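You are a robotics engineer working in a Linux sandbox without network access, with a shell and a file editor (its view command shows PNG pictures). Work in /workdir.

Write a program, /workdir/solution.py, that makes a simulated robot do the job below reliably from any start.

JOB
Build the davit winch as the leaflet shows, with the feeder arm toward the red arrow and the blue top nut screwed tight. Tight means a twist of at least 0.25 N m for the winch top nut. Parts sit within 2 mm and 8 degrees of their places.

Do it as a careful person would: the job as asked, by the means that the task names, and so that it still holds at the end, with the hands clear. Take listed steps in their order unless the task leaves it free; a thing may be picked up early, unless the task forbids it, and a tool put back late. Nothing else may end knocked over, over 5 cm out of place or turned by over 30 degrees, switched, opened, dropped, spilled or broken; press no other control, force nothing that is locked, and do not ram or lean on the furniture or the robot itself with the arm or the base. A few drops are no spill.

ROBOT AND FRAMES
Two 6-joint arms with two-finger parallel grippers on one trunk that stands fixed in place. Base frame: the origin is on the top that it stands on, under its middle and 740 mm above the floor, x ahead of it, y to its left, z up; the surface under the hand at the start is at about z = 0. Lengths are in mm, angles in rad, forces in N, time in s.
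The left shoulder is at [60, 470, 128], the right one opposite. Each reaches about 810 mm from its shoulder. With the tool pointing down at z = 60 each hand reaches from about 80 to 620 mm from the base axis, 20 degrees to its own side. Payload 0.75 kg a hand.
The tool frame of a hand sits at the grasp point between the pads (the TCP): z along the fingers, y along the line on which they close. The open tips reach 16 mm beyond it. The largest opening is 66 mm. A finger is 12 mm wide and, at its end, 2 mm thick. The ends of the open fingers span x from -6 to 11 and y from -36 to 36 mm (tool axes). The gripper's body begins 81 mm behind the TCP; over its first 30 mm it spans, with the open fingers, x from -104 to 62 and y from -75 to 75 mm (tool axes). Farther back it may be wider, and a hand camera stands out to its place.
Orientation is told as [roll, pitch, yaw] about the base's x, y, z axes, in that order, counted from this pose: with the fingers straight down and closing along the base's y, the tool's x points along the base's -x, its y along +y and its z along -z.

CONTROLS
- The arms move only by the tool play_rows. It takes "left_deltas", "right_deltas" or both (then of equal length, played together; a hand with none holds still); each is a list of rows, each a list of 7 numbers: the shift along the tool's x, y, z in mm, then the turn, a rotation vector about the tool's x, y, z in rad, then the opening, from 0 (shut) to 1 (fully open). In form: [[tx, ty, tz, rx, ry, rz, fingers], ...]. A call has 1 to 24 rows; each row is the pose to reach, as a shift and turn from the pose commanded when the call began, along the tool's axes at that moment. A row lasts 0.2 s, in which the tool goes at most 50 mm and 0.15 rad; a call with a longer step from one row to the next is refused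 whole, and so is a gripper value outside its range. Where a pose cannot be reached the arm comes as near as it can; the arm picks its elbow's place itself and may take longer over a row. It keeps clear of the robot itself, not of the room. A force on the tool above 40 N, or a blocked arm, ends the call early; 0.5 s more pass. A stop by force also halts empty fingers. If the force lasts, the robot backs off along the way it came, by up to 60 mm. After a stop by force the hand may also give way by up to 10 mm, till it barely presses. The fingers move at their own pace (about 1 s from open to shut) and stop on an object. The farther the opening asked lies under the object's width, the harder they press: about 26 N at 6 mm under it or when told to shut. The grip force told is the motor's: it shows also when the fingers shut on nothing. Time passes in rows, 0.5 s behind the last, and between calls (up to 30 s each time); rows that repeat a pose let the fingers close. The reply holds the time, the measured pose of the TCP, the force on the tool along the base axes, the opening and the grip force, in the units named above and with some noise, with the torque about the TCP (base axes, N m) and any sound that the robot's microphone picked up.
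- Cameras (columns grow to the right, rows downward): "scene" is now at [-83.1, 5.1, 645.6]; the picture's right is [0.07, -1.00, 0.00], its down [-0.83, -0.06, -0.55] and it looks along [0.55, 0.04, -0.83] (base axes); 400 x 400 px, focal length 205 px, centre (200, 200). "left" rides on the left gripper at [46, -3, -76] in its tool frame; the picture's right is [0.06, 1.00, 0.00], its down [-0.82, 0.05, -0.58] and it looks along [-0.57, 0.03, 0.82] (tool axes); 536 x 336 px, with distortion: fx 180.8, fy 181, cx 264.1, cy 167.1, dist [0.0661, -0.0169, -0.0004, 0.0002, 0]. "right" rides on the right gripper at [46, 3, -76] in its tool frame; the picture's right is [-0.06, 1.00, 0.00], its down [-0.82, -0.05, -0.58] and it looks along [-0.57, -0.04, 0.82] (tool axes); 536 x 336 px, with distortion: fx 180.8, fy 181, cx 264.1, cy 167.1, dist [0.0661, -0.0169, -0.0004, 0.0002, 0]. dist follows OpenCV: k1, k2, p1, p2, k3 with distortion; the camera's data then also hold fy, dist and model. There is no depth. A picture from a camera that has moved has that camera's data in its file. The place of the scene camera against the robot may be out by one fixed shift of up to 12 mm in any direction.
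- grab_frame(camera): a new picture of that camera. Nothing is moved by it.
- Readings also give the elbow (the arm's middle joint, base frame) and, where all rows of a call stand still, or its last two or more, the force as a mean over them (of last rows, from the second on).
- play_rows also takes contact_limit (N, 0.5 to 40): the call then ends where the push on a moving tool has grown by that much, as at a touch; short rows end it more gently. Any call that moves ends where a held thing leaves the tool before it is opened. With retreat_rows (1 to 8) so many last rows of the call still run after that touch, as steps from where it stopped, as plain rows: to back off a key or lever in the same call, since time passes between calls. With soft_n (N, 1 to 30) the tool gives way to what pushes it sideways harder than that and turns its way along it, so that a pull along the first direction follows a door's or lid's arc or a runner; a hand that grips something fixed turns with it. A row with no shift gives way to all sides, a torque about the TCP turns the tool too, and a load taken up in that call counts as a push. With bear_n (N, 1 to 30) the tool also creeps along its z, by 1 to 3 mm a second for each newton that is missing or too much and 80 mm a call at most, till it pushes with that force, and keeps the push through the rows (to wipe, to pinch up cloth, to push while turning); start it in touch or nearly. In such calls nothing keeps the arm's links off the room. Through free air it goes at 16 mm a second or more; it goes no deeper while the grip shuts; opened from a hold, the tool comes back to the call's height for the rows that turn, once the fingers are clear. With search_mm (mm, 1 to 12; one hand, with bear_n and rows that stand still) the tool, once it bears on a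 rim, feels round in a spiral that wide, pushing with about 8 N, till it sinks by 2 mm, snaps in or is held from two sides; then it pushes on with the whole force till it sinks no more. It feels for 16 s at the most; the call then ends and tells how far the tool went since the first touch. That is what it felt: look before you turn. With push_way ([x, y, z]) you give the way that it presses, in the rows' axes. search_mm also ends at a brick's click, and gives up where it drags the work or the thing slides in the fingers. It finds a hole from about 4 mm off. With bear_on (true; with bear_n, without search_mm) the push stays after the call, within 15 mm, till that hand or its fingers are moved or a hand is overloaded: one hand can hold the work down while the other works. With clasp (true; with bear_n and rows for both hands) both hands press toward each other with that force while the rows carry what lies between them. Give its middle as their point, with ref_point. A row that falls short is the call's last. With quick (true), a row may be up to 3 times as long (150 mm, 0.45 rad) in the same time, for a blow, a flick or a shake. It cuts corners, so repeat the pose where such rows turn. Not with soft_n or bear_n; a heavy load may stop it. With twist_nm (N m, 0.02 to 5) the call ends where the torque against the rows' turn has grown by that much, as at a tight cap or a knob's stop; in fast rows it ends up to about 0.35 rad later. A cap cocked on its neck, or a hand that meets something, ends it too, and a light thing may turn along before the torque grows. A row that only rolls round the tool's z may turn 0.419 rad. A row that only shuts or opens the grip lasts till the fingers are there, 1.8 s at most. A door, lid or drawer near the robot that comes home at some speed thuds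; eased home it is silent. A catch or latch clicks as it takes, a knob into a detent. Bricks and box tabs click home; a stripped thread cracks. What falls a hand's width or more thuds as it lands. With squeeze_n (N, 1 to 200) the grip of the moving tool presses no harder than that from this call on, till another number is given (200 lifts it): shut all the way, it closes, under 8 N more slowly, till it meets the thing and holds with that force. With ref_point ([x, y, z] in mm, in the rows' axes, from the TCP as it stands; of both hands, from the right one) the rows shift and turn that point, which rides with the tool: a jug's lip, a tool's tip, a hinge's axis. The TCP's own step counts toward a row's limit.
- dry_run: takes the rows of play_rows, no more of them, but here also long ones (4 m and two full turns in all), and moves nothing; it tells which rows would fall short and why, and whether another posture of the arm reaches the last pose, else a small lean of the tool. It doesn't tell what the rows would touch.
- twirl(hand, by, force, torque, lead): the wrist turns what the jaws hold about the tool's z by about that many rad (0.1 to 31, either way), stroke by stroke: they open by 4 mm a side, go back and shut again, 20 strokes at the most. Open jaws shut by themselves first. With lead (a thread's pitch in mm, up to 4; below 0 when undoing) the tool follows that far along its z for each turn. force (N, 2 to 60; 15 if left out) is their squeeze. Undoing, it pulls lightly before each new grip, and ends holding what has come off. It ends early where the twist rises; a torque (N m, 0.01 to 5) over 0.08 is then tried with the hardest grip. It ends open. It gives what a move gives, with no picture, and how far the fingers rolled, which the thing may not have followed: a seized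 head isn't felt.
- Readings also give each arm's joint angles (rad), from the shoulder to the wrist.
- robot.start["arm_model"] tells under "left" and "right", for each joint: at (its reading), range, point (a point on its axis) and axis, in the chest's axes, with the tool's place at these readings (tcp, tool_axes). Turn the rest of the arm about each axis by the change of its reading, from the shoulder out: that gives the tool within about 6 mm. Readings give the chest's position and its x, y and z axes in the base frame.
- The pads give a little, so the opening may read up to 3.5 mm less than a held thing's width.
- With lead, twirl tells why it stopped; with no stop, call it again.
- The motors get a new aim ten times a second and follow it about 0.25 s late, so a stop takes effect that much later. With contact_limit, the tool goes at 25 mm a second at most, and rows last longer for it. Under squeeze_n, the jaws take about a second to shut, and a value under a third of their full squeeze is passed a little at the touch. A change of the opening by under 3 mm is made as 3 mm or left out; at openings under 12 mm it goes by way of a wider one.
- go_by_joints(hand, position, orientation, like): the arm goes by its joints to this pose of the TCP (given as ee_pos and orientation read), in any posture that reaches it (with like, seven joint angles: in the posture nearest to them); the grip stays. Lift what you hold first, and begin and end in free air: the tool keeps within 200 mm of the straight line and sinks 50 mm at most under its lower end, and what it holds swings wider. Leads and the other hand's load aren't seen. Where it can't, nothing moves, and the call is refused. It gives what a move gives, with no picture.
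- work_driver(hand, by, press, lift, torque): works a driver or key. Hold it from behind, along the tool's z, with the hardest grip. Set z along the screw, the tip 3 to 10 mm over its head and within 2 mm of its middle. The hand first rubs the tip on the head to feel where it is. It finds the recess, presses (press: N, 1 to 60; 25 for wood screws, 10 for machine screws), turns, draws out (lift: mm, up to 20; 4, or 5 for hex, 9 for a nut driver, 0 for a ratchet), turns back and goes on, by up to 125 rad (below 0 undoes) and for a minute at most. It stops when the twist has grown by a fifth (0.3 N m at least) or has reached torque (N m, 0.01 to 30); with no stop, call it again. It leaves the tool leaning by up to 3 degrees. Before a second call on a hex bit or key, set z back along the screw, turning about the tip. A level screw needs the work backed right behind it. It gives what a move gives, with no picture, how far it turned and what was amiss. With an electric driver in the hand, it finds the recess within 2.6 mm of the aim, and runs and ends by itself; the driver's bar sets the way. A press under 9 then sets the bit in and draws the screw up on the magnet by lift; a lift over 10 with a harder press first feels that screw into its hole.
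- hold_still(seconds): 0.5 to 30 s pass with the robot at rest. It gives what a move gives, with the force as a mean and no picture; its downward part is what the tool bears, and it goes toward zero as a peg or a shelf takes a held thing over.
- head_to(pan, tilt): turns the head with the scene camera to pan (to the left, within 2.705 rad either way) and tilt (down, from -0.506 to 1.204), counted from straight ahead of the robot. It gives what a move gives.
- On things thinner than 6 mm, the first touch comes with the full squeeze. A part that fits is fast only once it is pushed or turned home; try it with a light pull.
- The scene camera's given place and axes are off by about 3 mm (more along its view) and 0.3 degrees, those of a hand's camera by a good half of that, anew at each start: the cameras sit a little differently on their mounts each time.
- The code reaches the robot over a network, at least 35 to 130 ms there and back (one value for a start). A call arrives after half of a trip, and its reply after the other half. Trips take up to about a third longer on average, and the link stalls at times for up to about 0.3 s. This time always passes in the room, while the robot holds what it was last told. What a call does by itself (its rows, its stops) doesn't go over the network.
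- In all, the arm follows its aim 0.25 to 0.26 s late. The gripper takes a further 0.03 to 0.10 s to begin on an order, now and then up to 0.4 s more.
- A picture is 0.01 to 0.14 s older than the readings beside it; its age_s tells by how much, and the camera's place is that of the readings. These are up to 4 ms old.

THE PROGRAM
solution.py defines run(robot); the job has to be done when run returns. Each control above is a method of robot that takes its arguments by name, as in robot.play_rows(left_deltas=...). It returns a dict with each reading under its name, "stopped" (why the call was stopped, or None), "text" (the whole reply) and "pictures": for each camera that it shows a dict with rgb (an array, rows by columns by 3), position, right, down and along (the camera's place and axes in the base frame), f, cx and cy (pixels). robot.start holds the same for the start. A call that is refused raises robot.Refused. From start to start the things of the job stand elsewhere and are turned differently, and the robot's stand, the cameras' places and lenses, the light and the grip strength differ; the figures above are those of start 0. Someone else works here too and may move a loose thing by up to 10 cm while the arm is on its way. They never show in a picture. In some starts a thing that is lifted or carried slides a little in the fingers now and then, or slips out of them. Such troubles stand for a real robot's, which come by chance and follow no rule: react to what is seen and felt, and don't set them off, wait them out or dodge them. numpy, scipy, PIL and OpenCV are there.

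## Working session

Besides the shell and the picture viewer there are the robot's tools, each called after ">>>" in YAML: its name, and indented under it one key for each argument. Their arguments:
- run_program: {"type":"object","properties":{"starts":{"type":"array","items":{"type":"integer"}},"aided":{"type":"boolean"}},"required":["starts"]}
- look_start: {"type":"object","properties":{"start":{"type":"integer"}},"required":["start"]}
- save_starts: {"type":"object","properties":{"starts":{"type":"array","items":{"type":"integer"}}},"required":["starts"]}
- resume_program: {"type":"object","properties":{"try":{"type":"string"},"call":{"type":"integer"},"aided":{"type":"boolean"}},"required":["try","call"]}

Start 0 reads:
t: 0.0
left_ee_pos: [301.3, 184.8, 256.3]
left_orientation: [0.014, 0.009, 0.002]
left_force: [0.1, -0.3, -0.1]
left_ft_torque: [-0.1, -0.06, 0.0]
left_finger_gap: 66.0
left_grasp_force: 0.1
left_joint angles: [0.869, 0.065, 0.0, 1.398, -0.002, 1.695, 0.869]
left_elbow: [110.9, 410.1, 424.1]
right_ee_pos: [340.2, -91.2, 231.5]
right_orientation: [-0.012, 0.009, 0.003]
right_force: [0.2, -1.4, -0.1]
right_ft_torque: [0.05, -0.02, 0.01]
right_finger_gap: 66.0
right_grasp_force: 0.2
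right_joint angles: [0.934, 0.431, 0.0, 0.953, 0.0, 1.773, 0.93]
right_elbow: [167.1, -325.9, 376.0]
chest position: [-0.0, 0.1, 128.0]
chest axes: [[1.0, 0.0, 0.0], [0.0, 1.0, 0.0], [0.0, 0.0, 1.0]]
head pan, tilt: [0.066, 0.986]
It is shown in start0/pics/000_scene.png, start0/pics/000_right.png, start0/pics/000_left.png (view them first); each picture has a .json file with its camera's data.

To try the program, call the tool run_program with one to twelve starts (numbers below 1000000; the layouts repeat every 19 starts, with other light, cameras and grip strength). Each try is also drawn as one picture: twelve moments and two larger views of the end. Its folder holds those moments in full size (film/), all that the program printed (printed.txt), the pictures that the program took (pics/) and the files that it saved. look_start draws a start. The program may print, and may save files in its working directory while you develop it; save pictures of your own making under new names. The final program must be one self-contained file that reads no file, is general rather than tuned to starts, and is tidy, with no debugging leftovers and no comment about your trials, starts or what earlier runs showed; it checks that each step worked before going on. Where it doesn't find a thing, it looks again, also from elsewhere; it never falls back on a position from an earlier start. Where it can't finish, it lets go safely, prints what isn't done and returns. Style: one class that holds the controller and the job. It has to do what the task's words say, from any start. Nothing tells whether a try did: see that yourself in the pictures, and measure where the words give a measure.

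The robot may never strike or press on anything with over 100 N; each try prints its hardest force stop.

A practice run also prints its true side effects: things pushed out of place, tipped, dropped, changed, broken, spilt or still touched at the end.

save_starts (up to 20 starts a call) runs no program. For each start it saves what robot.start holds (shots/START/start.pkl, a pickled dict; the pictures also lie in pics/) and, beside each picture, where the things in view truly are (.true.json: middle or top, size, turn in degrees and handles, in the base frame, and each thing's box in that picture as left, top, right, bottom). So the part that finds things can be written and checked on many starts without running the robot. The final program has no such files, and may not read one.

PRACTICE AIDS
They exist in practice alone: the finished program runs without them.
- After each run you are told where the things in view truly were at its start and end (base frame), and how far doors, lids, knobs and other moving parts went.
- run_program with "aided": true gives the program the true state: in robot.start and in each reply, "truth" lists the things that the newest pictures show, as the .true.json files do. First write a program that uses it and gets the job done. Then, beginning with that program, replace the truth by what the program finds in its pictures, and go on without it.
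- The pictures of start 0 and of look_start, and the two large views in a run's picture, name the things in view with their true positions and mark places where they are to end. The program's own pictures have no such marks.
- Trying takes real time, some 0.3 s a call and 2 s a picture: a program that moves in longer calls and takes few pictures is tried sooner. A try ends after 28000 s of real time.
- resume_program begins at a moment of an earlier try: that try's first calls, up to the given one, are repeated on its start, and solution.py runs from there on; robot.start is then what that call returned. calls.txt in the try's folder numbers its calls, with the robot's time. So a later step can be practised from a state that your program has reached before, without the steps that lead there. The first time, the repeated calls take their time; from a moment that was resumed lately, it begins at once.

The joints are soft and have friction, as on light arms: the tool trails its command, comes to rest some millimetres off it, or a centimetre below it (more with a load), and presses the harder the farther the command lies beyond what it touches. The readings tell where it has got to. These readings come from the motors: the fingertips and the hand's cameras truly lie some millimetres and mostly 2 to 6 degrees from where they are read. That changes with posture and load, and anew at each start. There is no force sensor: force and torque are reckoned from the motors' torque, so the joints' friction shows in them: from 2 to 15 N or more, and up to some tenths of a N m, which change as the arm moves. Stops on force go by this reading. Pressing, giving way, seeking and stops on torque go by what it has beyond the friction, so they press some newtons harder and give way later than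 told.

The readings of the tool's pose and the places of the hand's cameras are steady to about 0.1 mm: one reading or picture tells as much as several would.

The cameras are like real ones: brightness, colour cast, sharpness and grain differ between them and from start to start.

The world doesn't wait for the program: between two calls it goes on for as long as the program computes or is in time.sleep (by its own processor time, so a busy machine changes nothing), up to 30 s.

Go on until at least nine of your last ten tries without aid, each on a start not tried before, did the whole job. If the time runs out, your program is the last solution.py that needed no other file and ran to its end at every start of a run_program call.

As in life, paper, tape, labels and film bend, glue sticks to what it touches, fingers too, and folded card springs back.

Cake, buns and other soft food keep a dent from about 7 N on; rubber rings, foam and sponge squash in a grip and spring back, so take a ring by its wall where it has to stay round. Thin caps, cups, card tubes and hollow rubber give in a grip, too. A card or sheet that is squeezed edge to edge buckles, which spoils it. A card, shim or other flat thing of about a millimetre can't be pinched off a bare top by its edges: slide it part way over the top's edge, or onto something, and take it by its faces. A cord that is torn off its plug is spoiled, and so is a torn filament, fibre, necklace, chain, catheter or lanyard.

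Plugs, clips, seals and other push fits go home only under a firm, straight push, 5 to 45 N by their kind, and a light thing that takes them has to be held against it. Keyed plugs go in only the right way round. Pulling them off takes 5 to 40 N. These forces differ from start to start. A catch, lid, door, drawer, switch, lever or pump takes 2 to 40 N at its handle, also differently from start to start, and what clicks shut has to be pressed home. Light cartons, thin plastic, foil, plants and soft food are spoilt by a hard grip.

```bash
cd /workdir; ls -laR . | head -50; cat start0/pics/*.json; nproc; free -g; python3 -V; pip list 2>/dev/null
```

```text
.:
total 16
drwxr-xr-x  4 agent agent 4096 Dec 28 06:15 .
drwxr-xr-x 22 root  root  4096 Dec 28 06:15 ..
drwxr-xr-x  2 agent agent 4096 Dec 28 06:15 pics
drwxr-xr-x  3 agent agent 4096 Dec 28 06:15 start0

./pics:
total 8
drwxr-xr-x 2 agent agent 4096 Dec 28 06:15 .
drwxr-xr-x 4 agent agent 4096 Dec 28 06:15 ..

./start0:
total 12
drwxr-xr-x 3 agent agent 4096 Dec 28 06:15 .
drwxr-xr-x 4 agent agent 4096 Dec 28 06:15 ..
drwxr-xr-x 2 agent agent 4096 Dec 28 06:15 pics

./start0/pics:
total 812
drwxr-xr-x 2 agent agent   4096 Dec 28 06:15 .
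drwxr-xr-x 3 agent agent   4096 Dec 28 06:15 ..
-rw-r--r-- 1 agent agent    273 Jan  1  1970 000_left.json
-rw-r--r-- 1 agent agent 238005 Jan  1  1970 000_left.png
-rw-r--r-- 1 agent agent    275 Jan  1  1970 000_right.json
-rw-r--r-- 1 agent agent 283753 Jan  1  1970 000_right.png
-rw-r--r-- 1 agent agent    191 Jan  1  1970 000_scene.json
-rw-r--r-- 1 agent agent 282542 Jan  1  1970 000_scene.png
{"position": [256.2, 180.6, 333.4], "right": [-0.0618, 0.9979, 0.0151], "down": [0.8216, 0.0423, 0.5684], "along": [0.5666, 0.0476, -0.8225], "f": 180.8, "cx": 264.1, "cy": 167.1, "fy": 181.0, "dist": [0.0661, -0.0169, -0.0004, 0.0002, 0], "model": "radial", "age_s": 0.05}{"position": [295.0, -88.2, 309.1], "right": [0.0562, 0.9983, -0.0123], "down": [0.8218, -0.0392, 0.5685], "along": [0.5671, -0.042, -0.8226], "f": 180.8, "cx": 264.1, "cy": 167.1, "fy": 181.0, "dist": [0.0661, -0.0169, -0.0004, 0.0002, 0], "model": "radial", "age_s": 0.035}{"position": [-83.1, 5.1, 645.6], "right": [0.0668, -0.9978, 0.0], "down": [-0.8325, -0.0557, -0.5512], "along": [0.55, 0.0368, -0.8344], "f": 205.3, "cx": 200.0, "cy": 200.0, "age_s": 0.042}2
               total        used        free      shared  buff/cache   available
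Mem:               3           0           3           0           0           3
Swap:              0           0           0
Python 3.13.15
```

View /workdir/start0/pics/000_scene.png

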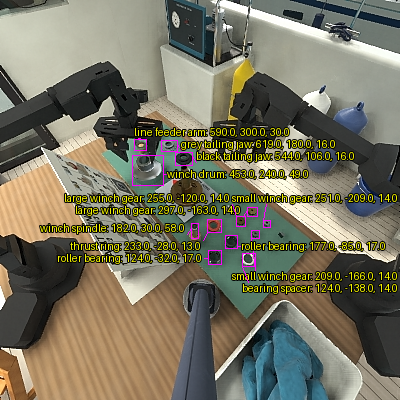

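View /workdir/start0/pics/000_right.png

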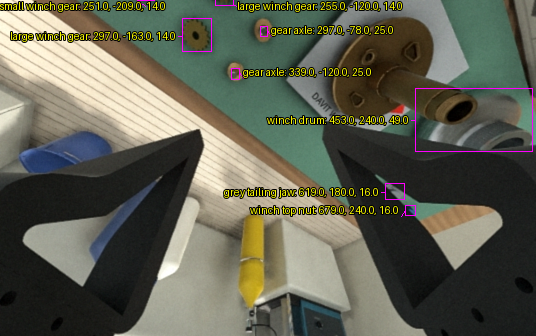

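View /workdir/start0/pics/000_left.png

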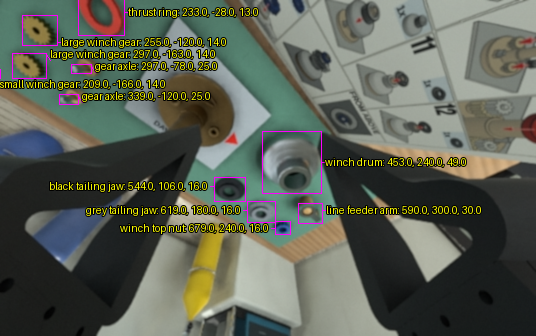

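>>> save_starts:
  starts: [0,1,2,3,4,5,6,7,8,9,10,11,12,13,14,15,16,17,18]

```text
shots/0: start.pkl, pics/000_scene.true.json, pics/000_right.true.json, pics/000_left.true.json
shots/1: start.pkl, pics/000_scene.true.json, pics/000_right.true.json, pics/000_left.true.json
shots/2: start.pkl, pics/000_scene.true.json, pics/000_right.true.json, pics/000_left.true.json
shots/3: start.pkl, pics/000_scene.true.json, pics/000_right.true.json, pics/000_left.true.json
shots/4: start.pkl, pics/000_scene.true.json, pics/000_right.true.json, pics/000_left.true.json
shots/5: start.pkl, pics/000_scene.true.json, pics/000_right.true.json, pics/000_left.true.json
shots/6: start.pkl, pics/000_scene.true.json, pics/000_right.true.json, pics/000_left.true.json
shots/7: start.pkl, pics/000_scene.true.json, pics/000_right.true.json, pics/000_left.true.json
shots/8: start.pkl, pics/000_scene.true.json, pics/000_right.true.json, pics/000_left.true.json
shots/9: start.pkl, pics/000_scene.true.json, pics/000_right.true.json, pics/000_left.true.json
start 10: the simulator could not run this start; take another
shots/11: start.pkl, pics/000_scene.true.json, pics/000_right.true.json, pics/000_left.true.json
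start 12: the simulator could not run this start; take another
shots/13: start.pkl, pics/000_scene.true.json, pics/000_right.true.json, pics/000_left.true.json
shots/14: start.pkl, pics/000_scene.true.json, pics/000_right.true.json, pics/000_left.true.json
shots/15: start.pkl, pics/000_scene.true.json, pics/000_right.true.json, pics/000_left.true.json
shots/16: start.pkl, pics/000_scene.true.json, pics/000_right.true.json, pics/000_left.true.json
start 17: the simulator could not run this start; take another
start 18: the simulator could not run this start; take another
```

>>> look_start:
  start: 1

```text
t: 0.0
left_ee_pos: [360.3, 209.2, 233.0]
left_orientation: [0.007, 0.012, -0.005]
left_force: [0.2, -0.4, 0.3]
left_ft_torque: [-0.01, 0.01, -0.01]
left_finger_gap: 66.0
left_grasp_force: 0.0
left_joint angles: [0.714, 0.14, 0.0, 1.377, 0.002, 1.639, 0.709]
left_elbow: [135.9, 404.0, 416.9]
right_ee_pos: [395.8, -469.7, 228.5]
right_orientation: [-0.002, 0.014, 0.0]
right_force: [0.8, 0.1, 0.8]
right_ft_torque: [0.0, 0.05, -0.01]
right_finger_gap: 66.0
right_grasp_force: 0.1
right_joint angles: [0.002, -0.07, 0.0, 1.651, -0.002, 1.576, 0.002]
right_elbow: [98.9, -469.9, 431.0]
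chest position: [-0.2, -0.1, 128.0]
chest axes: [[1.0, 0.0, 0.0], [0.0, 1.0, 0.0], [0.0, 0.0, 1.0]]
head pan, tilt: [0.005, 1.093]
pictures: runs/002_start1/pics/000_scene.png, runs/002_start1/pics/000_right.png, runs/002_start1/pics/000_left.png
```

```bash
cd /workdir; ls -R shots/0 runs; cat shots/0/pics/000_scene.true.json; echo; cat shots/0/pics/000_left.true.json; python3 -c "
import pickle
d=pickle.load(open('shots/0/start.pkl','rb'))
for k,v in d.items():
    if k=='pictures':
        for c,p in v.items(): print(c,{a:(b if a!='rgb' else b.shape) for a,b in p.items()})
    else: print(k,repr(v))
"
```

```text
runs:
002_start1

runs/002_start1:
pics

runs/002_start1/pics:
000_left.json
000_left.png
000_right.json
000_right.png
000_scene.json
000_scene.png

shots/0:
pics
start.pkl

shots/0/pics:
000_left.json
000_left.png
000_left.true.json
000_right.json
000_right.png
000_right.true.json
000_scene.json
000_scene.png
000_scene.true.json
{"time_s": 0.0, "things": [{"name": "gear axle", "centre": [339.0, -120.0, 25.0], "size": [8.0, 8.0, 31.0], "yaw": 45.0, "tilt": 0, "foot_top_z": [9.0, 40.0]}, {"name": "large winch gear", "centre": [297.0, -163.0, 14.0], "size": [32.0, 32.0, 10.0], "yaw": 45.0, "tilt": 0, "foot_top_z": [9.0, 19.0], "box": [247, 207, 257, 216]}, {"name": "small winch gear", "centre": [251.0, -209.0, 14.0], "size": [23.0, 23.0, 10.0], "yaw": 45.0, "tilt": 0, "foot_top_z": [9.0, 19.0], "box": [263, 220, 270, 227]}, {"name": "gear axle", "centre": [297.0, -78.0, 25.0], "size": [8.0, 8.0, 31.0], "yaw": 45.0, "tilt": 0, "foot_top_z": [9.0, 40.0]}, {"name": "large winch gear", "centre": [255.0, -120.0, 14.0], "size": [32.0, 32.0, 10.0], "yaw": 45.0, "tilt": 0, "foot_top_z": [9.0, 19.0], "box": [236, 216, 245, 226]}, {"name": "small winch gear", "centre":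 [209.0, -166.0, 14.0], "size": [23.0, 23.0, 10.0], "yaw": 45.0, "tilt": 0, "foot_top_z": [9.0, 19.0], "box": [251, 230, 259, 238]}, {"name": "thrust ring", "centre": [233.0, -28.0, 13.0], "size": [47.0, 47.0, 8.0], "yaw": 45.0, "tilt": 0, "foot_top_z": [9.0, 17.0], "box": [207, 219, 221, 232]}, {"name": "roller bearing", "centre": [177.0, -85.0, 17.0], "size": [39.0, 39.0, 16.0], "yaw": 45.0, "tilt": 0, "foot_top_z": [9.0, 25.0], "box": [225, 235, 237, 248]}, {"name": "bearing spacer", "centre": [124.0, -138.0, 14.0], "size": [38.0, 38.0, 9.0], "yaw": 45.0, "tilt": 0, "foot_top_z": [9.0, 18.0], "box": [242, 253, 255, 266]}, {"name": "roller bearing", "centre": [124.0, -32.0, 17.0], "size": [39.0, 39.0, 16.0], "yaw": 45.0, "tilt": 0, "foot_top_z": [9.0, 25.0], "box": [208, 250, 221, 264]}, {"name": "winch drum", "centre": [453.0, 240.0, 49.0], "size": [118.0, 118.0, 79.0], "yaw": 45.0, "tilt": 0, "foot_top_z": [9.0, 88.0], "box": [132, 155, 163, 185]}, {"name": "black tailing jaw", "centre": [544.0, 106.0, 16.0], "size": [74.0, 74.0, 14.0], "yaw": 45.0, "tilt": 0, "foot_top_z": [9.0, 23.0], "box": [175, 152, 192, 165]}, {"name": "grey tailing jaw", "centre": [619.0, 180.0, 16.0], "size": [74.0, 74.0, 14.0], "yaw": 45.0, "tilt": 0, "foot_top_z": [9.0, 23.0], "box": [161, 140, 177, 151]}, {"name": "line feeder arm", "centre": [590.0, 300.0, 30.0], "size": [66.0, 44.0, 32.0], "yaw": 45.0, "tilt": 0, "foot_top_z": [14.0, 46.0], "box": [134, 139, 146, 150]}, {"name": "winch spindle", "centre": [182.0, 30.0, 58.0], "size": [22.0, 22.0, 97.0], "yaw": 45.0, "tilt": 0, "foot_top_z": [9.0, 106.0], "box": [191, 223, 198, 238]}, {"name": "winch top nut", "centre": [679.0, 240.0, 16.0], "size": [40.0, 40.0, 14.0], "yaw": 45.0, "tilt": 0, "foot_top_z": [9.0, 23.0]}]}
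{"time_s": 0.0, "things": [{"name": "gear axle", "centre": [339.0, -120.0, 25.0], "size": [8.0, 8.0, 31.0], "yaw": 45.0, "tilt": 0, "foot_top_z": [9.0, 40.0], "box": [59, 94, 78, 104]}, {"name": "large winch gear", "centre": [297.0, -163.0, 14.0], "size": [32.0, 32.0, 10.0], "yaw": 45.0, "tilt": 0, "foot_top_z": [9.0, 19.0], "box": [12, 53, 46, 78]}, {"name": "small winch gear", "centre": [251.0, -209.0, 14.0], "size": [23.0, 23.0, 10.0], "yaw": 45.0, "tilt": 0, "foot_top_z": [9.0, 19.0]}, {"name": "gear axle", "centre": [297.0, -78.0, 25.0], "size": [8.0, 8.0, 31.0], "yaw": 45.0, "tilt": 0, "foot_top_z": [9.0, 40.0], "box": [71, 64, 91, 73]}, {"name": "large winch gear", "centre": [255.0, -120.0, 14.0], "size": [32.0, 32.0, 10.0], "yaw": 45.0, "tilt": 0, "foot_top_z": [9.0, 19.0], "box": [22, 15, 57, 45]}, {"name": "small winch gear", "centre": [209.0, -166.0, 14.0], "size": [23.0, 23.0, 10.0], "yaw": 45.0, "tilt": 0, "foot_top_z": [9.0, 19.0], "box": [-12, -5, -4, -1]}, {"name": "thrust ring", "centre": [233.0, -28.0, 13.0], "size": [47.0, 47.0, 8.0], "yaw": 45.0, "tilt": 0, "foot_top_z": [9.0, 17.0], "box": [78, -7, 124, 35]}, {"name": "roller bearing", "centre": [177.0, -85.0, 17.0], "size": [39.0, 39.0, 16.0], "yaw": 45.0, "tilt": 0, "foot_top_z": [9.0, 25.0]}, {"name": "bearing spacer", "centre": [124.0, -138.0, 14.0], "size": [38.0, 38.0, 9.0], "yaw": 45.0, "tilt": 0, "foot_top_z": [9.0, 18.0]}, {"name": "roller bearing", "centre": [124.0, -32.0, 17.0], "size": [39.0, 39.0, 16.0], "yaw": 45.0, "tilt": 0, "foot_top_z": [9.0, 25.0]}, {"name": "winch drum", "centre": [453.0, 240.0, 49.0], "size": [118.0, 118.0, 79.0], "yaw": 45.0, "tilt": 0, "foot_top_z": [9.0, 88.0], "box": [262, 131, 321, 193]}, {"name": "black tailing jaw", "centre": [544.0, 106.0, 16.0], "size":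 [74.0, 74.0, 14.0], "yaw": 45.0, "tilt": 0, "foot_top_z": [9.0, 23.0], "box": [214, 177, 245, 201]}, {"name": "grey tailing jaw", "centre": [619.0, 180.0, 16.0], "size": [74.0, 74.0, 14.0], "yaw": 45.0, "tilt": 0, "foot_top_z": [9.0, 23.0], "box": [247, 201, 275, 222]}, {"name": "line feeder arm", "centre": [590.0, 300.0, 30.0], "size": [66.0, 44.0, 32.0], "yaw": 45.0, "tilt": 0, "foot_top_z": [14.0, 46.0], "box": [298, 203, 322, 223]}, {"name": "winch spindle", "centre": [182.0, 30.0, 58.0], "size": [22.0, 22.0, 97.0], "yaw": 45.0, "tilt": 0, "foot_top_z": [9.0, 106.0]}, {"name": "winch top nut", "centre": [679.0, 240.0, 16.0], "size": [40.0, 40.0, 14.0], "yaw": 45.0, "tilt": 0, "foot_top_z": [9.0, 23.0], "box": [275, 221, 290, 234]}]}stopped None
text 't: 0.0\nleft_ee_pos: [301.3, 184.8, 256.3]\nleft_orientation: [0.014, 0.009, 0.002]\nleft_force: [0.1, -0.3, -0.1]\nleft_ft_torque: [-0.1, -0.06, 0.0]\nleft_finger_gap: 66.0\nleft_grasp_force: 0.1\nleft_joint angles: [0.869, 0.065, 0.0, 1.398, -0.002, 1.695, 0.869]\nleft_elbow: [110.9, 410.1, 424.1]\nright_ee_pos: [340.2, -91.2, 231.5]\nright_orientation: [-0.012, 0.009, 0.003]\nright_force: [0.2, -1.4, -0.1]\nright_ft_torque: [0.05, -0.02, 0.01]\nright_finger_gap: 66.0\nright_grasp_force: 0.2\nright_joint angles: [0.934, 0.431, 0.0, 0.953, 0.0, 1.773, 0.93]\nright_elbow: [167.1, -325.9, 376.0]\nchest position: [-0.0, 0.1, 128.0]\nchest axes: [[1.0, 0.0, 0.0], [0.0, 1.0, 0.0], [0.0, 0.0, 1.0]]\nhead pan, tilt: [0.066, 0.986]'
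t 0.0
left_ee_pos [301.3, 184.8, 256.3]
left_orientation [0.014, 0.009, 0.002]
left_force [0.1, -0.3, -0.1]
left_ft_torque [-0.1, -0.06, 0.0]
left_finger_gap 66.0
left_grasp_force 0.1
left_joint angles [0.869, 0.065, 0.0, 1.398, -0.002, 1.695, 0.869]
left_elbow [110.9, 410.1, 424.1]
right_ee_pos [340.2, -91.2, 231.5]
right_orientation [-0.012, 0.009, 0.003]
right_force [0.2, -1.4, -0.1]
right_ft_torque [0.05, -0.02, 0.01]
right_finger_gap 66.0
right_grasp_force 0.2
right_joint angles [0.934, 0.431, 0.0, 0.953, 0.0, 1.773, 0.93]
right_elbow [167.1, -325.9, 376.0]
chest position [-0.0, 0.1, 128.0]
chest axes [[1.0, 0.0, 0.0], [0.0, 1.0, 0.0], [0.0, 0.0, 1.0]]
head pan, tilt [0.066, 0.986]
scene {'position': array([-83.1,   5.1, 645.6]), 'right': array([ 0.0668, -0.9978,  0.    ]), 'down': array([-0.8325, -0.0557, -0.5512]), 'along': array([ 0.55  ,  0.0368, -0.8344]), 'f': 205.3, 'cx': 200.0, 'cy': 200.0, 'age_s': 0.042, 'rgb': (400, 400, 3)}
right {'position': array([295. , -88.2, 309.1]), 'right': array([ 0.0562,  0.9983, -0.0123]), 'down': array([ 0.8218, -0.0392,  0.5685]), 'along': array([ 0.5671, -0.042 , -0.8226]), 'f': 180.8, 'cx': 264.1, 'cy': 167.1, 'fy': 181.0, 'dist': array([ 0.0661, -0.0169, -0.0004,  0.0002,  0.    ]), 'model': 'radial', 'age_s': 0.035, 'rgb': (336, 536, 3)}
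left {'position': array([256.2, 180.6, 333.4]), 'right': array([-0.0618,  0.9979,  0.0151]), 'down': array([0.8216, 0.0423, 0.5684]), 'along': array([ 0.5666,  0.0476, -0.8225]), 'f': 180.8, 'cx': 264.1, 'cy': 167.1, 'fy': 181.0, 'dist': array([ 0.0661, -0.0169, -0.0004,  0.0002,  0.    ]), 'model': 'radial', 'age_s': 0.05, 'rgb': (336, 536, 3)}
arm_model {'left': {'at': [0.86952, 0.06388, 0.0, 1.39853, -0.00122, 1.69541, 0.86987], 'range': [[-3.05433, 3.05433], [-1.81514, 1.22173], [0.0, 0.0], [0.03491, 3.10669], [-3.05433, 3.05433], [-1.8326, 2.19911], [-3.05433, 3.05433]], 'point': [[60.0, 470.0, -48.0], [60.0, 470.0, 0.0], [60.0, 470.0, 0.0], [110.7, 410.0, 295.6], [239.0, 258.1, 317.3], [303.1, 182.1, 328.1], [302.1, 183.5, 223.4]], 'axis': [[0.0, 0.0, -1.0], [0.764, 0.6452, 0.0], [0.0, 0.0, 0.0], [0.764, 0.6452, 0.0], [-0.6414, 0.7595, -0.1082], [0.7639, 0.6453, 0.0013], [0.0094, -0.0131, 0.9999]], 'slides': [False, False, False, False, False, False, False], 'tcp': [301.3, 184.7, 128.4], 'tool_axes': [[-1.0, -0.0015, 0.0086], [-0.0014, 0.9999, 0.0132], [-0.0086, 0.0131, -0.9999]]}, 'right': {'at': [0.93375, 0.43197, 0.0, 0.95243, -0.00017, 1.77343, 0.92939], 'range': [[-3.05433, 3.05433], [-1.81514, 1.22173], [0.0, 0.0], [0.03491, 3.10669], [-3.05433, 3.05433], [-1.8326, 2.19911], [-3.05433, 3.05433]], 'point': [[60.0, -470.0, -48.0], [60.0, -470.0, 0.0], [60.0, -470.0, 0.0], [166.9, -325.6, 247.6], [283.8, -167.6, 284.6], [342.3, -88.6, 303.2], [341.3, -90.0, 198.4]], 'axis': [[0.0, 0.0, 1.0], [-0.8038, 0.5949, 0.0], [0.0, 0.0, 0.0], [-0.8038, 0.5949, 0.0], [0.5846, 0.7899, 0.1854], [-0.8038, 0.5949, -0.0002], [-0.0094, -0.013, -0.9999]], 'slides': [False, False, False, False, False, False, False], 'tcp': [340.4, -91.2, 103.5], 'tool_axes': [[-1.0, -0.0033, 0.0087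], [-0.0034, 0.9999, -0.013], [-0.0086, -0.013, -0.9999]]}}
```

View /workdir/runs/002_start1/pics/000_scene.png

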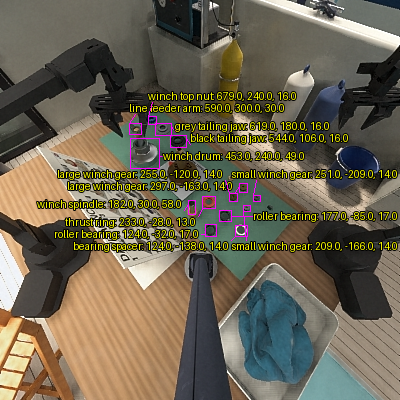

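```bash
cd /workdir; python3 -c "
import json,glob,pickle
for s in range(19):
    try: d=pickle.load(open(f'shots/{s}/start.pkl','rb'))
    except: continue
    th={}
    for c in ['scene','left','right']:
        for t in json.load(open(f'shots/{s}/pics/000_{c}.true.json'))['things']:
            th[(t['name'],tuple(t['centre']))]=t
    print('START',s,d['left_ee_pos'],d['right_ee_pos'],d['head pan, tilt'], d['pictures']['scene']['f'], d['pictures']['left']['f'], d['pictures']['scene']['position'])
    print('   ',[ (k[0][:14],k[1][:2],t['yaw']) for k,t in sorted(th.items())])
"
python3 -c "
from PIL import Image
import glob
ims=[]
for s in range(19):
    try: ims.append(Image.open(f'/workdir/shots/{s}/pics/000_scene.png'))
    except: pass
W=Image.new('RGB',(1600,1600))
for i,im in enumerate(ims): W.paste(im,(i%4*400,i//4*400))
W.save('/tmp/m.png')
"
```

```text
START 0 [301.3, 184.8, 256.3] [340.2, -91.2, 231.5] [0.066, 0.986] 205.3 180.8 [-83.1   5.1 645.6]
    [('bearing spacer', (124.0, -138.0), 45.0), ('black tailing ', (544.0, 106.0), 45.0), ('gear axle', (297.0, -78.0), 45.0), ('gear axle', (339.0, -120.0), 45.0), ('grey tailing j', (619.0, 180.0), 45.0), ('large winch ge', (255.0, -120.0), 45.0), ('large winch ge', (297.0, -163.0), 45.0), ('line feeder ar', (590.0, 300.0), 45.0), ('roller bearing', (124.0, -32.0), 45.0), ('roller bearing', (177.0, -85.0), 45.0), ('small winch ge', (209.0, -166.0), 45.0), ('small winch ge', (251.0, -209.0), 45.0), ('thrust ring', (233.0, -28.0), 45.0), ('winch drum', (453.0, 240.0), 45.0), ('winch spindle', (182.0, 30.0), 45.0), ('winch top nut', (679.0, 240.0), 45.0)]
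START 1 [360.3, 209.2, 233.0] [395.8, -469.7, 228.5] [0.005, 1.093] 186.3 180.8 [-9.09e+01  4.00e-01  6.38e+02]
    [('bearing spacer', (124.0, -138.0), 45.0), ('black tailing ', (544.0, 106.0), 45.0), ('gear axle', (297.0, -78.0), 45.0), ('gear axle', (339.0, -120.0), 45.0), ('grey tailing j', (619.0, 180.0), 45.0), ('large winch ge', (255.0, -120.0), 45.0), ('large winch ge', (297.0, -163.0), 45.0), ('line feeder ar', (590.0, 300.0), 45.0), ('roller bearing', (124.0, -32.0), 45.0), ('roller bearing', (177.0, -85.0), 45.0), ('small winch ge', (209.0, -166.0), 45.0), ('small winch ge', (251.0, -209.0), 45.0), ('thrust ring', (233.0, -28.0), 45.0), ('winch drum', (453.0, 240.0), 45.0), ('winch spindle', (182.0, 30.0), 45.0), ('winch top nut', (679.0, 240.0), 45.0)]
START 2 [317.7, 152.6, 255.4] [396.3, -469.4, 251.6] [0.112, 1.1] 166.5 180.8 [-91.8   7.6 637.5]
    [('bearing spacer', (124.0, -138.0), 45.0), ('black tailing ', (544.0, 106.0), 45.0), ('gear axle', (297.0, -78.0), 45.0), ('gear axle', (339.0, -120.0), 45.0), ('grey tailing j', (619.0, 180.0), 45.0), ('large winch ge', (255.0, -120.0), 45.0), ('large winch ge', (297.0, -163.0), 45.0), ('line feeder ar', (590.0, 300.0), 45.0), ('roller bearing', (124.0, -32.0), 45.0), ('roller bearing', (177.0, -85.0), 45.0), ('small winch ge', (251.0, -209.0), 45.0), ('thrust ring', (233.0, -28.0), 45.0), ('winch drum', (453.0, 240.0), 45.0), ('winch pedestal', (357.0, 74.0), 45.0), ('winch spindle', (182.0, 30.0), 45.0), ('winch top nut', (679.0, 240.0), 45.0)]
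START 3 [361.2, 208.8, 232.4] [395.9, -471.0, 226.7] [-0.134, 0.948] 151.8 180.8 [-80.9 -10.6 648.8]
    [('bearing spacer', (124.0, -138.0), 45.0), ('black tailing ', (544.0, 106.0), 45.0), ('gear axle', (339.0, -120.0), 45.0), ('grey tailing j', (619.0, 180.0), 45.0), ('large winch ge', (255.0, -120.0), 45.0), ('large winch ge', (297.0, -163.0), 45.0), ('line feeder ar', (590.0, 300.0), 45.0), ('roller bearing', (124.0, -32.0), 45.0), ('roller bearing', (177.0, -85.0), 45.0), ('thrust ring', (233.0, -28.0), 45.0), ('winch drum', (453.0, 240.0), 45.0), ('winch kit boar', (375.0, 57.0), 45.0), ('winch leaflet', (144.0, 246.0), 47.0), ('winch pedestal', (357.0, 74.0), 45.0), ('winch spindle', (182.0, 30.0), 45.0), ('winch top nut', (679.0, 240.0), 45.0)]
START 4 [356.0, 217.8, 233.1] [321.9, -143.6, 232.5] [-0.003, 0.963] 195.4 180.8 [-8.120e+01 -4.000e-01  6.476e+02]
    [('bearing spacer', (124.0, -138.0), 45.0), ('black tailing ', (544.0, 106.0), 45.0), ('gear axle', (297.0, -78.0), 45.0), ('gear axle', (339.0, -120.0), 45.0), ('grey tailing j', (619.0, 180.0), 45.0), ('large winch ge', (255.0, -120.0), 45.0), ('large winch ge', (297.0, -163.0), 45.0), ('line feeder ar', (590.0, 300.0), 45.0), ('roller bearing', (124.0, -32.0), 45.0), ('roller bearing', (177.0, -85.0), 45.0), ('small winch ge', (209.0, -166.0), 45.0), ('small winch ge', (251.0, -209.0), 45.0), ('thrust ring', (233.0, -28.0), 45.0), ('winch drum', (453.0, 240.0), 45.0), ('winch spindle', (182.0, 30.0), 45.0), ('winch top nut', (679.0, 240.0), 45.0)]
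START 5 [323.1, 141.3, 232.3] [396.0, -470.3, 227.8] [-0.024, 1.087] 173.9 180.8 [-90.5  -1.7 638.3]
    [('bearing spacer', (124.0, -138.0), 45.0), ('black tailing ', (544.0, 106.0), 45.0), ('gear axle', (297.0, -78.0), 45.0), ('gear axle', (339.0, -120.0), 45.0), ('grey tailing j', (619.0, 180.0), 45.0), ('large winch ge', (255.0, -120.0), 45.0), ('large winch ge', (297.0, -163.0), 45.0), ('line feeder ar', (590.0, 300.0), 45.0), ('roller bearing', (124.0, -32.0), 45.0), ('roller bearing', (177.0, -85.0), 45.0), ('thrust ring', (233.0, -28.0), 45.0), ('winch drum', (453.0, 240.0), 45.0), ('winch leaflet', (169.0, 272.0), 41.0), ('winch pedestal', (357.0, 74.0), 45.0), ('winch spindle', (182.0, 30.0), 45.0), ('winch top nut', (679.0, 240.0), 45.0)]
START 6 [300.0, 186.9, 296.0] [397.0, -469.3, 289.6] [-0.01, 1.049] 197.4 180.8 [-87.5  -0.8 641.1]
    [('bearing spacer', (124.0, -138.0), 45.0), ('black tailing ', (544.0, 106.0), 45.0), ('gear axle', (297.0, -78.0), 45.0), ('gear axle', (339.0, -120.0), 45.0), ('grey tailing j', (619.0, 180.0), 45.0), ('large winch ge', (255.0, -120.0), 45.0), ('large winch ge', (297.0, -163.0), 45.0), ('line feeder ar', (590.0, 300.0), 45.0), ('roller bearing', (124.0, -32.0), 45.0), ('roller bearing', (177.0, -85.0), 45.0), ('small winch ge', (209.0, -166.0), 45.0), ('small winch ge', (251.0, -209.0), 45.0), ('thrust ring', (233.0, -28.0), 45.0), ('winch drum', (453.0, 240.0), 45.0), ('winch spindle', (182.0, 30.0), 45.0), ('winch top nut', (679.0, 240.0), 45.0)]
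START 7 [325.5, 136.1, 259.7] [396.5, -469.7, 254.2] [0.162, 1.051] 169.3 180.8 [-88.6  11.7 640.9]
    [('bearing spacer', (124.0, -138.0), 45.0), ('black tailing ', (544.0, 106.0), 45.0), ('gear axle', (297.0, -78.0), 45.0), ('gear axle', (339.0, -120.0), 45.0), ('grey tailing j', (619.0, 180.0), 45.0), ('large winch ge', (255.0, -120.0), 45.0), ('large winch ge', (297.0, -163.0), 45.0), ('line feeder ar', (590.0, 300.0), 45.0), ('roller bearing', (124.0, -32.0), 45.0), ('roller bearing', (177.0, -85.0), 45.0), ('small winch ge', (251.0, -209.0), 45.0), ('thrust ring', (233.0, -28.0), 45.0), ('winch drum', (453.0, 240.0), 45.0), ('winch pedestal', (357.0, 74.0), 45.0), ('winch spindle', (182.0, 30.0), 45.0), ('winch top nut', (679.0, 240.0), 45.0)]
START 8 [310.0, 734.7, 271.7] [396.8, -470.7, 275.8] [0.101, 1.091] 159.8 180.8 [-91.    7.1 638.1]
    [('bearing spacer', (124.0, -138.0), 45.0), ('black tailing ', (544.0, 106.0), 45.0), ('gear axle', (339.0, -120.0), 45.0), ('grey tailing j', (619.0, 180.0), 45.0), ('large winch ge', (255.0, -120.0), 45.0), ('large winch ge', (297.0, -163.0), 45.0), ('line feeder ar', (590.0, 300.0), 45.0), ('roller bearing', (124.0, -32.0), 45.0), ('roller bearing', (177.0, -85.0), 45.0), ('thrust ring', (233.0, -28.0), 45.0), ('winch drum', (453.0, 240.0), 45.0), ('winch spindle', (182.0, 30.0), 45.0), ('winch top nut', (679.0, 240.0), 45.0)]
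START 9 [303.9, 179.6, 295.2] [329.5, -126.7, 232.2] [-0.056, 0.969] 156.6 180.8 [-81.8  -4.4 647. ]
    [('bearing spacer', (124.0, -138.0), 45.0), ('black tailing ', (544.0, 106.0), 45.0), ('gear axle', (297.0, -78.0), 45.0), ('gear axle', (339.0, -120.0), 45.0), ('grey tailing j', (619.0, 180.0), 45.0), ('large winch ge', (255.0, -120.0), 45.0), ('large winch ge', (297.0, -163.0), 45.0), ('line feeder ar', (590.0, 300.0), 45.0), ('roller bearing', (124.0, -32.0), 45.0), ('roller bearing', (177.0, -85.0), 45.0), ('small winch ge', (251.0, -209.0), 45.0), ('thrust ring', (233.0, -28.0), 45.0), ('winch drum', (453.0, 240.0), 45.0), ('winch leaflet', (160.0, 233.0), 46.0), ('winch spindle', (182.0, 30.0), 45.0), ('winch top nut', (679.0, 240.0), 45.0)]
START 11 [315.7, 158.0, 282.1] [396.3, -469.3, 278.1] [0.065, 0.923] 165.6 180.8 [-78.7   5.1 650.8]
    [('bearing spacer', (124.0, -138.0), 45.0), ('black tailing ', (544.0, 106.0), 45.0), ('gear axle', (297.0, -78.0), 45.0), ('gear axle', (339.0, -120.0), 45.0), ('grey tailing j', (619.0, 180.0), 45.0), ('large winch ge', (255.0, -120.0), 45.0), ('large winch ge', (297.0, -163.0), 45.0), ('line feeder ar', (590.0, 300.0), 45.0), ('roller bearing', (124.0, -32.0), 45.0), ('roller bearing', (177.0, -85.0), 45.0), ('small winch ge', (251.0, -209.0), 45.0), ('thrust ring', (233.0, -28.0), 45.0), ('winch drum', (453.0, 240.0), 45.0), ('winch pedestal', (357.0, 74.0), 45.0), ('winch spindle', (182.0, 30.0), 45.0), ('winch top nut', (679.0, 240.0), 45.0)]
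START 13 [325.2, 137.0, 269.1] [396.3, -469.6, 262.4] [0.145, 1.121] 156.4 180.8 [-93.8   9.6 636. ]
    [('bearing spacer', (124.0, -138.0), 45.0), ('black tailing ', (544.0, 106.0), 45.0), ('gear axle', (297.0, -78.0), 45.0), ('gear axle', (339.0, -120.0), 45.0), ('grey tailing j', (619.0, 180.0), 45.0), ('large winch ge', (255.0, -120.0), 45.0), ('large winch ge', (297.0, -163.0), 45.0), ('line feeder ar', (590.0, 300.0), 45.0), ('roller bearing', (124.0, -32.0), 45.0), ('roller bearing', (177.0, -85.0), 45.0), ('thrust ring', (233.0, -28.0), 45.0), ('winch drum', (453.0, 240.0), 45.0), ('winch leaflet', (178.0, 251.0), 43.0), ('winch pedestal', (357.0, 74.0), 45.0), ('winch spindle', (182.0, 30.0), 45.0), ('winch top nut', (679.0, 240.0), 45.0)]
START 14 [308.6, 171.3, 285.1] [319.3, -148.6, 232.9] [0.093, 0.922] 179.5 180.8 [-78.8   7.6 650.9]
    [('bearing spacer', (124.0, -138.0), 45.0), ('black tailing ', (544.0, 106.0), 45.0), ('gear axle', (297.0, -78.0), 45.0), ('gear axle', (339.0, -120.0), 45.0), ('grey tailing j', (619.0, 180.0), 45.0), ('large winch ge', (255.0, -120.0), 45.0), ('large winch ge', (297.0, -163.0), 45.0), ('line feeder ar', (590.0, 300.0), 45.0), ('roller bearing', (124.0, -32.0), 45.0), ('roller bearing', (177.0, -85.0), 45.0), ('small winch ge', (209.0, -166.0), 45.0), ('small winch ge', (251.0, -209.0), 45.0), ('thrust ring', (233.0, -28.0), 45.0), ('winch drum', (453.0, 240.0), 45.0), ('winch spindle', (182.0, 30.0), 45.0), ('winch top nut', (679.0, 240.0), 45.0)]
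START 15 [329.3, 127.2, 232.0] [395.5, -470.8, 226.3] [0.133, 0.899] 151.7 180.8 [-77.7  11.  652.7]
    [('bearing spacer', (124.0, -138.0), 45.0), ('black tailing ', (544.0, 106.0), 45.0), ('gear axle', (297.0, -78.0), 45.0), ('gear axle', (339.0, -120.0), 45.0), ('grey tailing j', (619.0, 180.0), 45.0), ('large winch ge', (255.0, -120.0), 45.0), ('large winch ge', (297.0, -163.0), 45.0), ('line feeder ar', (590.0, 300.0), 45.0), ('roller bearing', (124.0, -32.0), 45.0), ('roller bearing', (177.0, -85.0), 45.0), ('small winch ge', (251.0, -209.0), 45.0), ('thrust ring', (233.0, -28.0), 45.0), ('winch drum', (453.0, 240.0), 45.0), ('winch pedestal', (357.0, 74.0), 45.0), ('winch spindle', (182.0, 30.0), 45.0), ('winch top nut', (679.0, 240.0), 45.0)]
START 16 [360.1, 210.3, 233.1] [395.9, -469.4, 230.5] [-0.031, 1.009] 175.9 180.8 [-84.4  -2.4 644. ]
    [('bearing spacer', (124.0, -138.0), 45.0), ('black tailing ', (544.0, 106.0), 45.0), ('gear axle', (297.0, -78.0), 45.0), ('gear axle', (339.0, -120.0), 45.0), ('grey tailing j', (619.0, 180.0), 45.0), ('large winch ge', (255.0, -120.0), 45.0), ('large winch ge', (297.0, -163.0), 45.0), ('line feeder ar', (590.0, 300.0), 45.0), ('roller bearing', (124.0, -32.0), 45.0), ('roller bearing', (177.0, -85.0), 45.0), ('thrust ring', (233.0, -28.0), 45.0), ('winch drum', (453.0, 240.0), 45.0), ('winch leaflet', (158.0, 258.0), 40.0), ('winch pedestal', (357.0, 74.0), 45.0), ('winch spindle', (182.0, 30.0), 45.0), ('winch top nut', (679.0, 240.0), 45.0)]
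```

View /tmp/m.png

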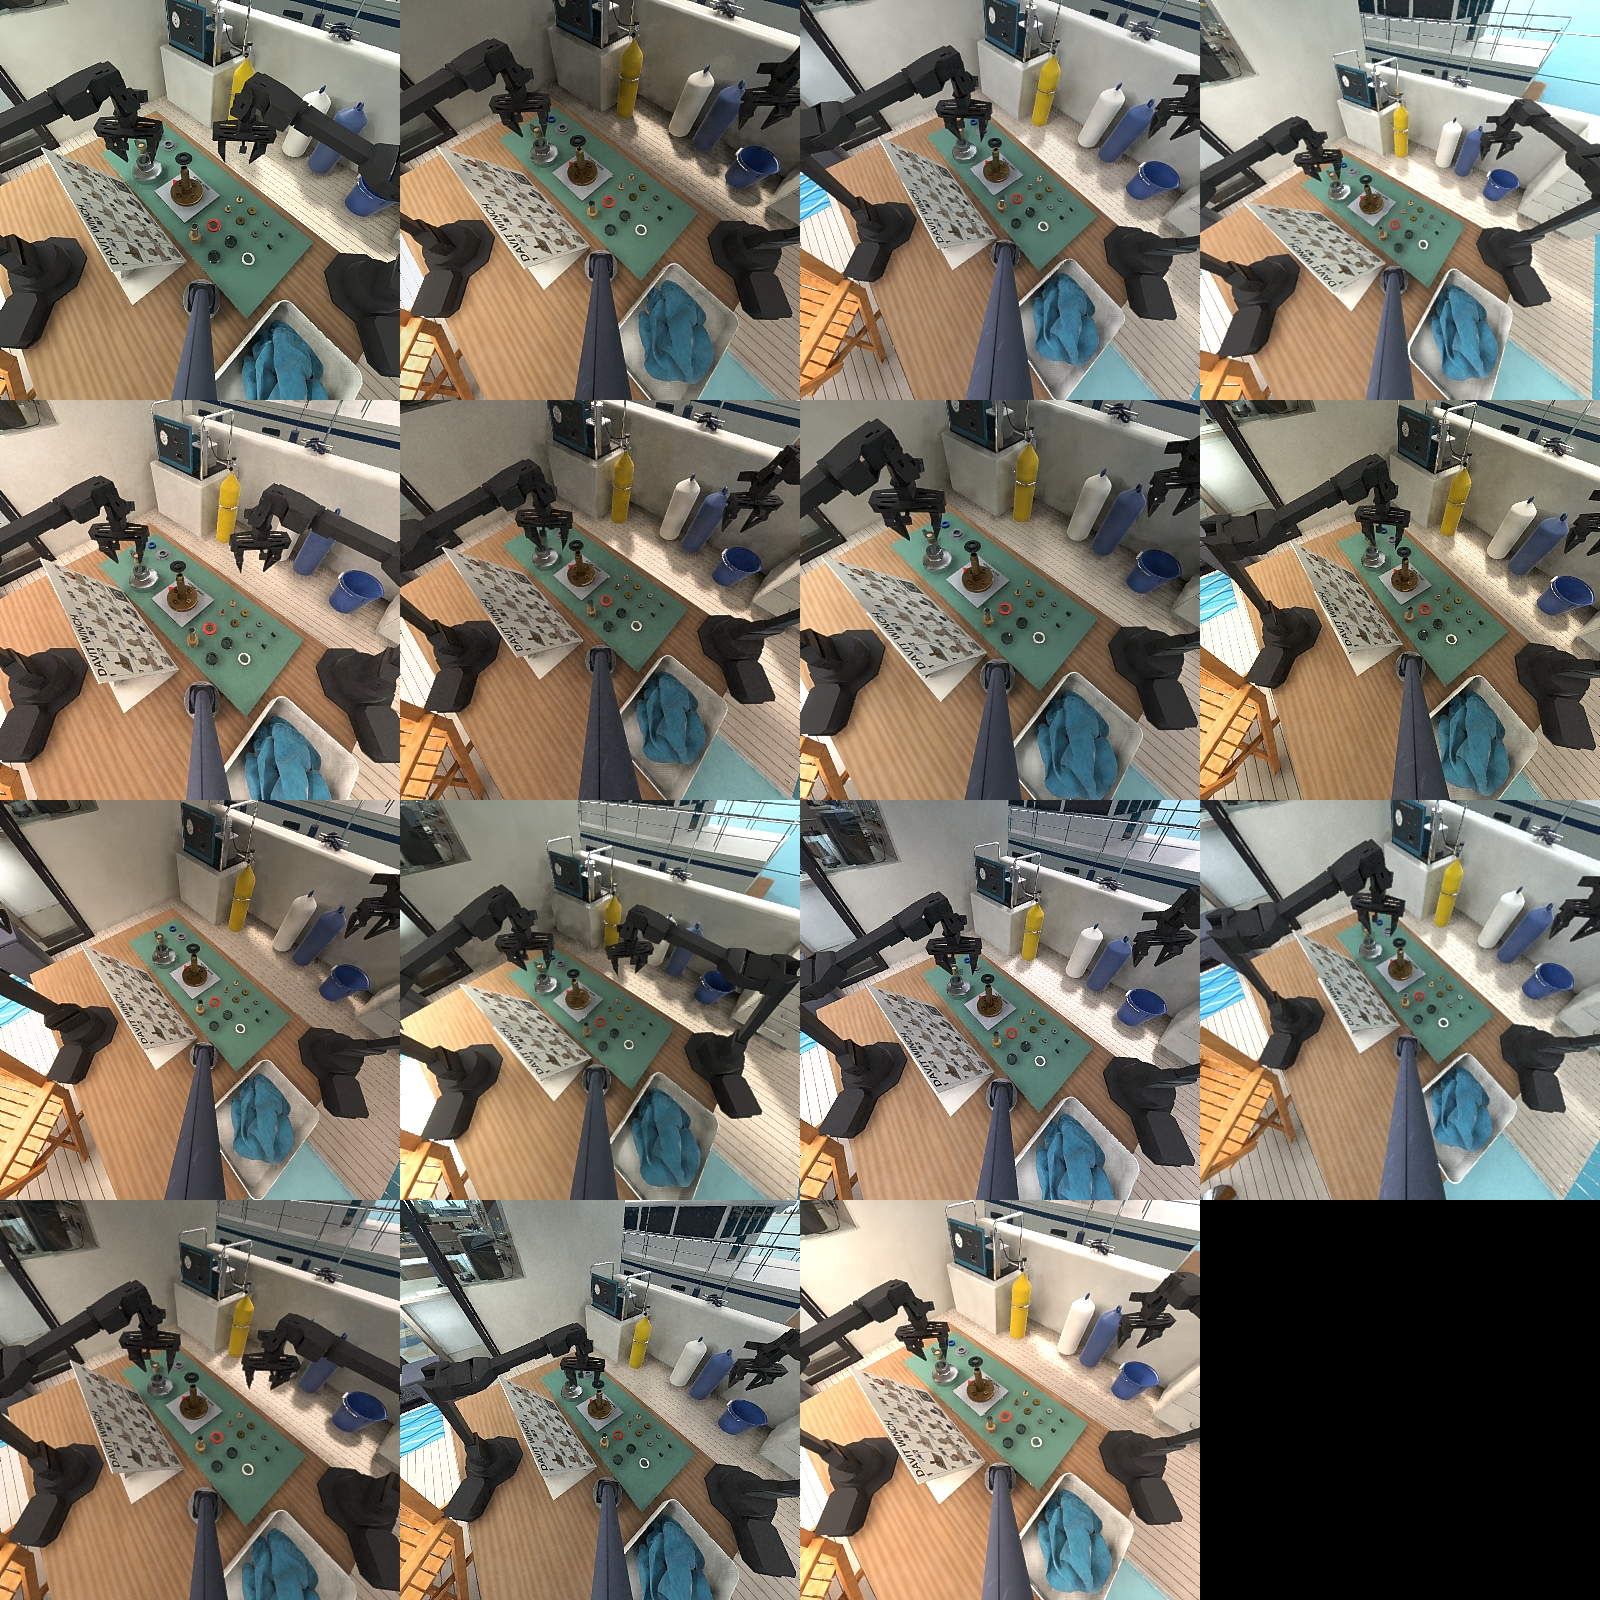

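```bash
cd /workdir; python3 -c "
import json,glob,pickle
th={}
for f in glob.glob('shots/*/pics/*.true.json'):
    for t in json.load(open(f))['things']:
        t.pop('box',None)
        th[(t['name'],tuple(t['centre']))]=t
for k,t in sorted(th.items()): print(t)
"
python3 -c "
from PIL import Image
import glob
ims=[]
for s in range(19):
    try: ims.append(Image.open(f'/workdir/shots/{s}/pics/000_left.png'))
    except: pass
W=Image.new('RGB',(536*3,336*5))
for i,im in enumerate(ims): W.paste(im,(i%3*536,i//3*336))
W.save('/tmp/m.png')
"; python3 -c "import numpy,scipy,cv2,PIL;print(numpy.__version__,scipy.__version__,cv2.__version__,PIL.__version__)"; python3 -c "import matplotlib" ; python3 -c "import torch"; python3 -c "import mujoco"; which gcc g++
```

```text
{'name': 'bearing spacer', 'centre': [124.0, -138.0, 14.0], 'size': [38.0, 38.0, 9.0], 'yaw': 45.0, 'tilt': 0, 'foot_top_z': [9.0, 18.0]}
{'name': 'black tailing jaw', 'centre': [544.0, 106.0, 16.0], 'size': [74.0, 74.0, 14.0], 'yaw': 45.0, 'tilt': 0, 'foot_top_z': [9.0, 23.0]}
{'name': 'gear axle', 'centre': [297.0, -78.0, 25.0], 'size': [8.0, 8.0, 31.0], 'yaw': 45.0, 'tilt': 0, 'foot_top_z': [9.0, 40.0]}
{'name': 'gear axle', 'centre': [339.0, -120.0, 25.0], 'size': [8.0, 8.0, 31.0], 'yaw': 45.0, 'tilt': 0, 'foot_top_z': [9.0, 40.0]}
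{'name': 'grey tailing jaw', 'centre': [619.0, 180.0, 16.0], 'size': [74.0, 74.0, 14.0], 'yaw': 45.0, 'tilt': 0, 'foot_top_z': [9.0, 23.0]}
{'name': 'large winch gear', 'centre': [255.0, -120.0, 14.0], 'size': [32.0, 32.0, 10.0], 'yaw': 45.0, 'tilt': 0, 'foot_top_z': [9.0, 19.0]}
{'name': 'large winch gear', 'centre': [297.0, -163.0, 14.0], 'size': [32.0, 32.0, 10.0], 'yaw': 45.0, 'tilt': 0, 'foot_top_z': [9.0, 19.0]}
{'name': 'line feeder arm', 'centre': [590.0, 300.0, 30.0], 'size': [66.0, 44.0, 32.0], 'yaw': 45.0, 'tilt': 0, 'foot_top_z': [14.0, 46.0]}
{'name': 'roller bearing', 'centre': [124.0, -32.0, 17.0], 'size': [39.0, 39.0, 16.0], 'yaw': 45.0, 'tilt': 0, 'foot_top_z': [9.0, 25.0]}
{'name': 'roller bearing', 'centre': [177.0, -85.0, 17.0], 'size': [39.0, 39.0, 16.0], 'yaw': 45.0, 'tilt': 0, 'foot_top_z': [9.0, 25.0]}
{'name': 'small winch gear', 'centre': [209.0, -166.0, 14.0], 'size': [23.0, 23.0, 10.0], 'yaw': 45.0, 'tilt': 0, 'foot_top_z': [9.0, 19.0]}
{'name': 'small winch gear', 'centre': [251.0, -209.0, 14.0], 'size': [23.0, 23.0, 10.0], 'yaw': 45.0, 'tilt': 0, 'foot_top_z': [9.0, 19.0]}
{'name': 'thrust ring', 'centre': [233.0, -28.0, 13.0], 'size': [47.0, 47.0, 8.0], 'yaw': 45.0, 'tilt': 0, 'foot_top_z': [9.0, 17.0]}
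{'name': 'winch drum', 'centre': [453.0, 240.0, 49.0], 'size': [118.0, 118.0, 79.0], 'yaw': 45.0, 'tilt': 0, 'foot_top_z': [9.0, 88.0]}
{'name': 'winch kit board', 'centre': [375.0, 57.0, 22.0], 'size': [840.0, 330.0, 44.0], 'yaw': 45.0, 'tilt': 0, 'foot_top_z': [0.0, 44.0]}
{'name': 'winch leaflet', 'centre': [144.0, 246.0, 133.0], 'size': [420.0, 193.0, 265.0], 'yaw': 47.0, 'tilt': 0, 'foot_top_z': [0.0, 265.0]}
{'name': 'winch leaflet', 'centre': [158.0, 258.0, 133.0], 'size': [420.0, 193.0, 265.0], 'yaw': 40.0, 'tilt': 0, 'foot_top_z': [0.0, 265.0]}
{'name': 'winch leaflet', 'centre': [160.0, 233.0, 133.0], 'size': [420.0, 193.0, 265.0], 'yaw': 46.0, 'tilt': 0, 'foot_top_z': [0.0, 265.0]}
{'name': 'winch leaflet', 'centre': [169.0, 272.0, 133.0], 'size': [420.0, 193.0, 265.0], 'yaw': 41.0, 'tilt': 0, 'foot_top_z': [0.0, 265.0]}
{'name': 'winch leaflet', 'centre': [178.0, 251.0, 133.0], 'size': [420.0, 193.0, 265.0], 'yaw': 43.0, 'tilt': 0, 'foot_top_z': [0.0, 265.0]}
{'name': 'winch pedestal', 'centre': [357.0, 74.0, 85.0], 'size': [180.0, 170.0, 152.0], 'yaw': 45.0, 'tilt': 0, 'foot_top_z': [9.0, 161.0]}
{'name': 'winch spindle', 'centre': [182.0, 30.0, 58.0], 'size': [22.0, 22.0, 97.0], 'yaw': 45.0, 'tilt': 0, 'foot_top_z': [9.0, 106.0]}
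{'name': 'winch top nut', 'centre': [679.0, 240.0, 16.0], 'size': [40.0, 40.0, 14.0], 'yaw': 45.0, 'tilt': 0, 'foot_top_z': [9.0, 23.0]}
2.3.5 1.16.1 4.12.0 12.3.0Traceback (most recent call last):
  File "<string>", line 1, in <module>
    import matplotlib
ModuleNotFoundError: No module named 'matplotlib'
Traceback (most recent call last):
  File "<string>", line 1, in <module>
    import torch
ModuleNotFoundError: No module named 'torch'
which: no gcc in (/usr/local/sbin:/usr/local/bin:/usr/sbin:/usr/bin:/sbin:/bin)
which: no g++ in (/usr/local/sbin:/usr/local/bin:/usr/sbin:/usr/bin:/sbin:/bin)
```

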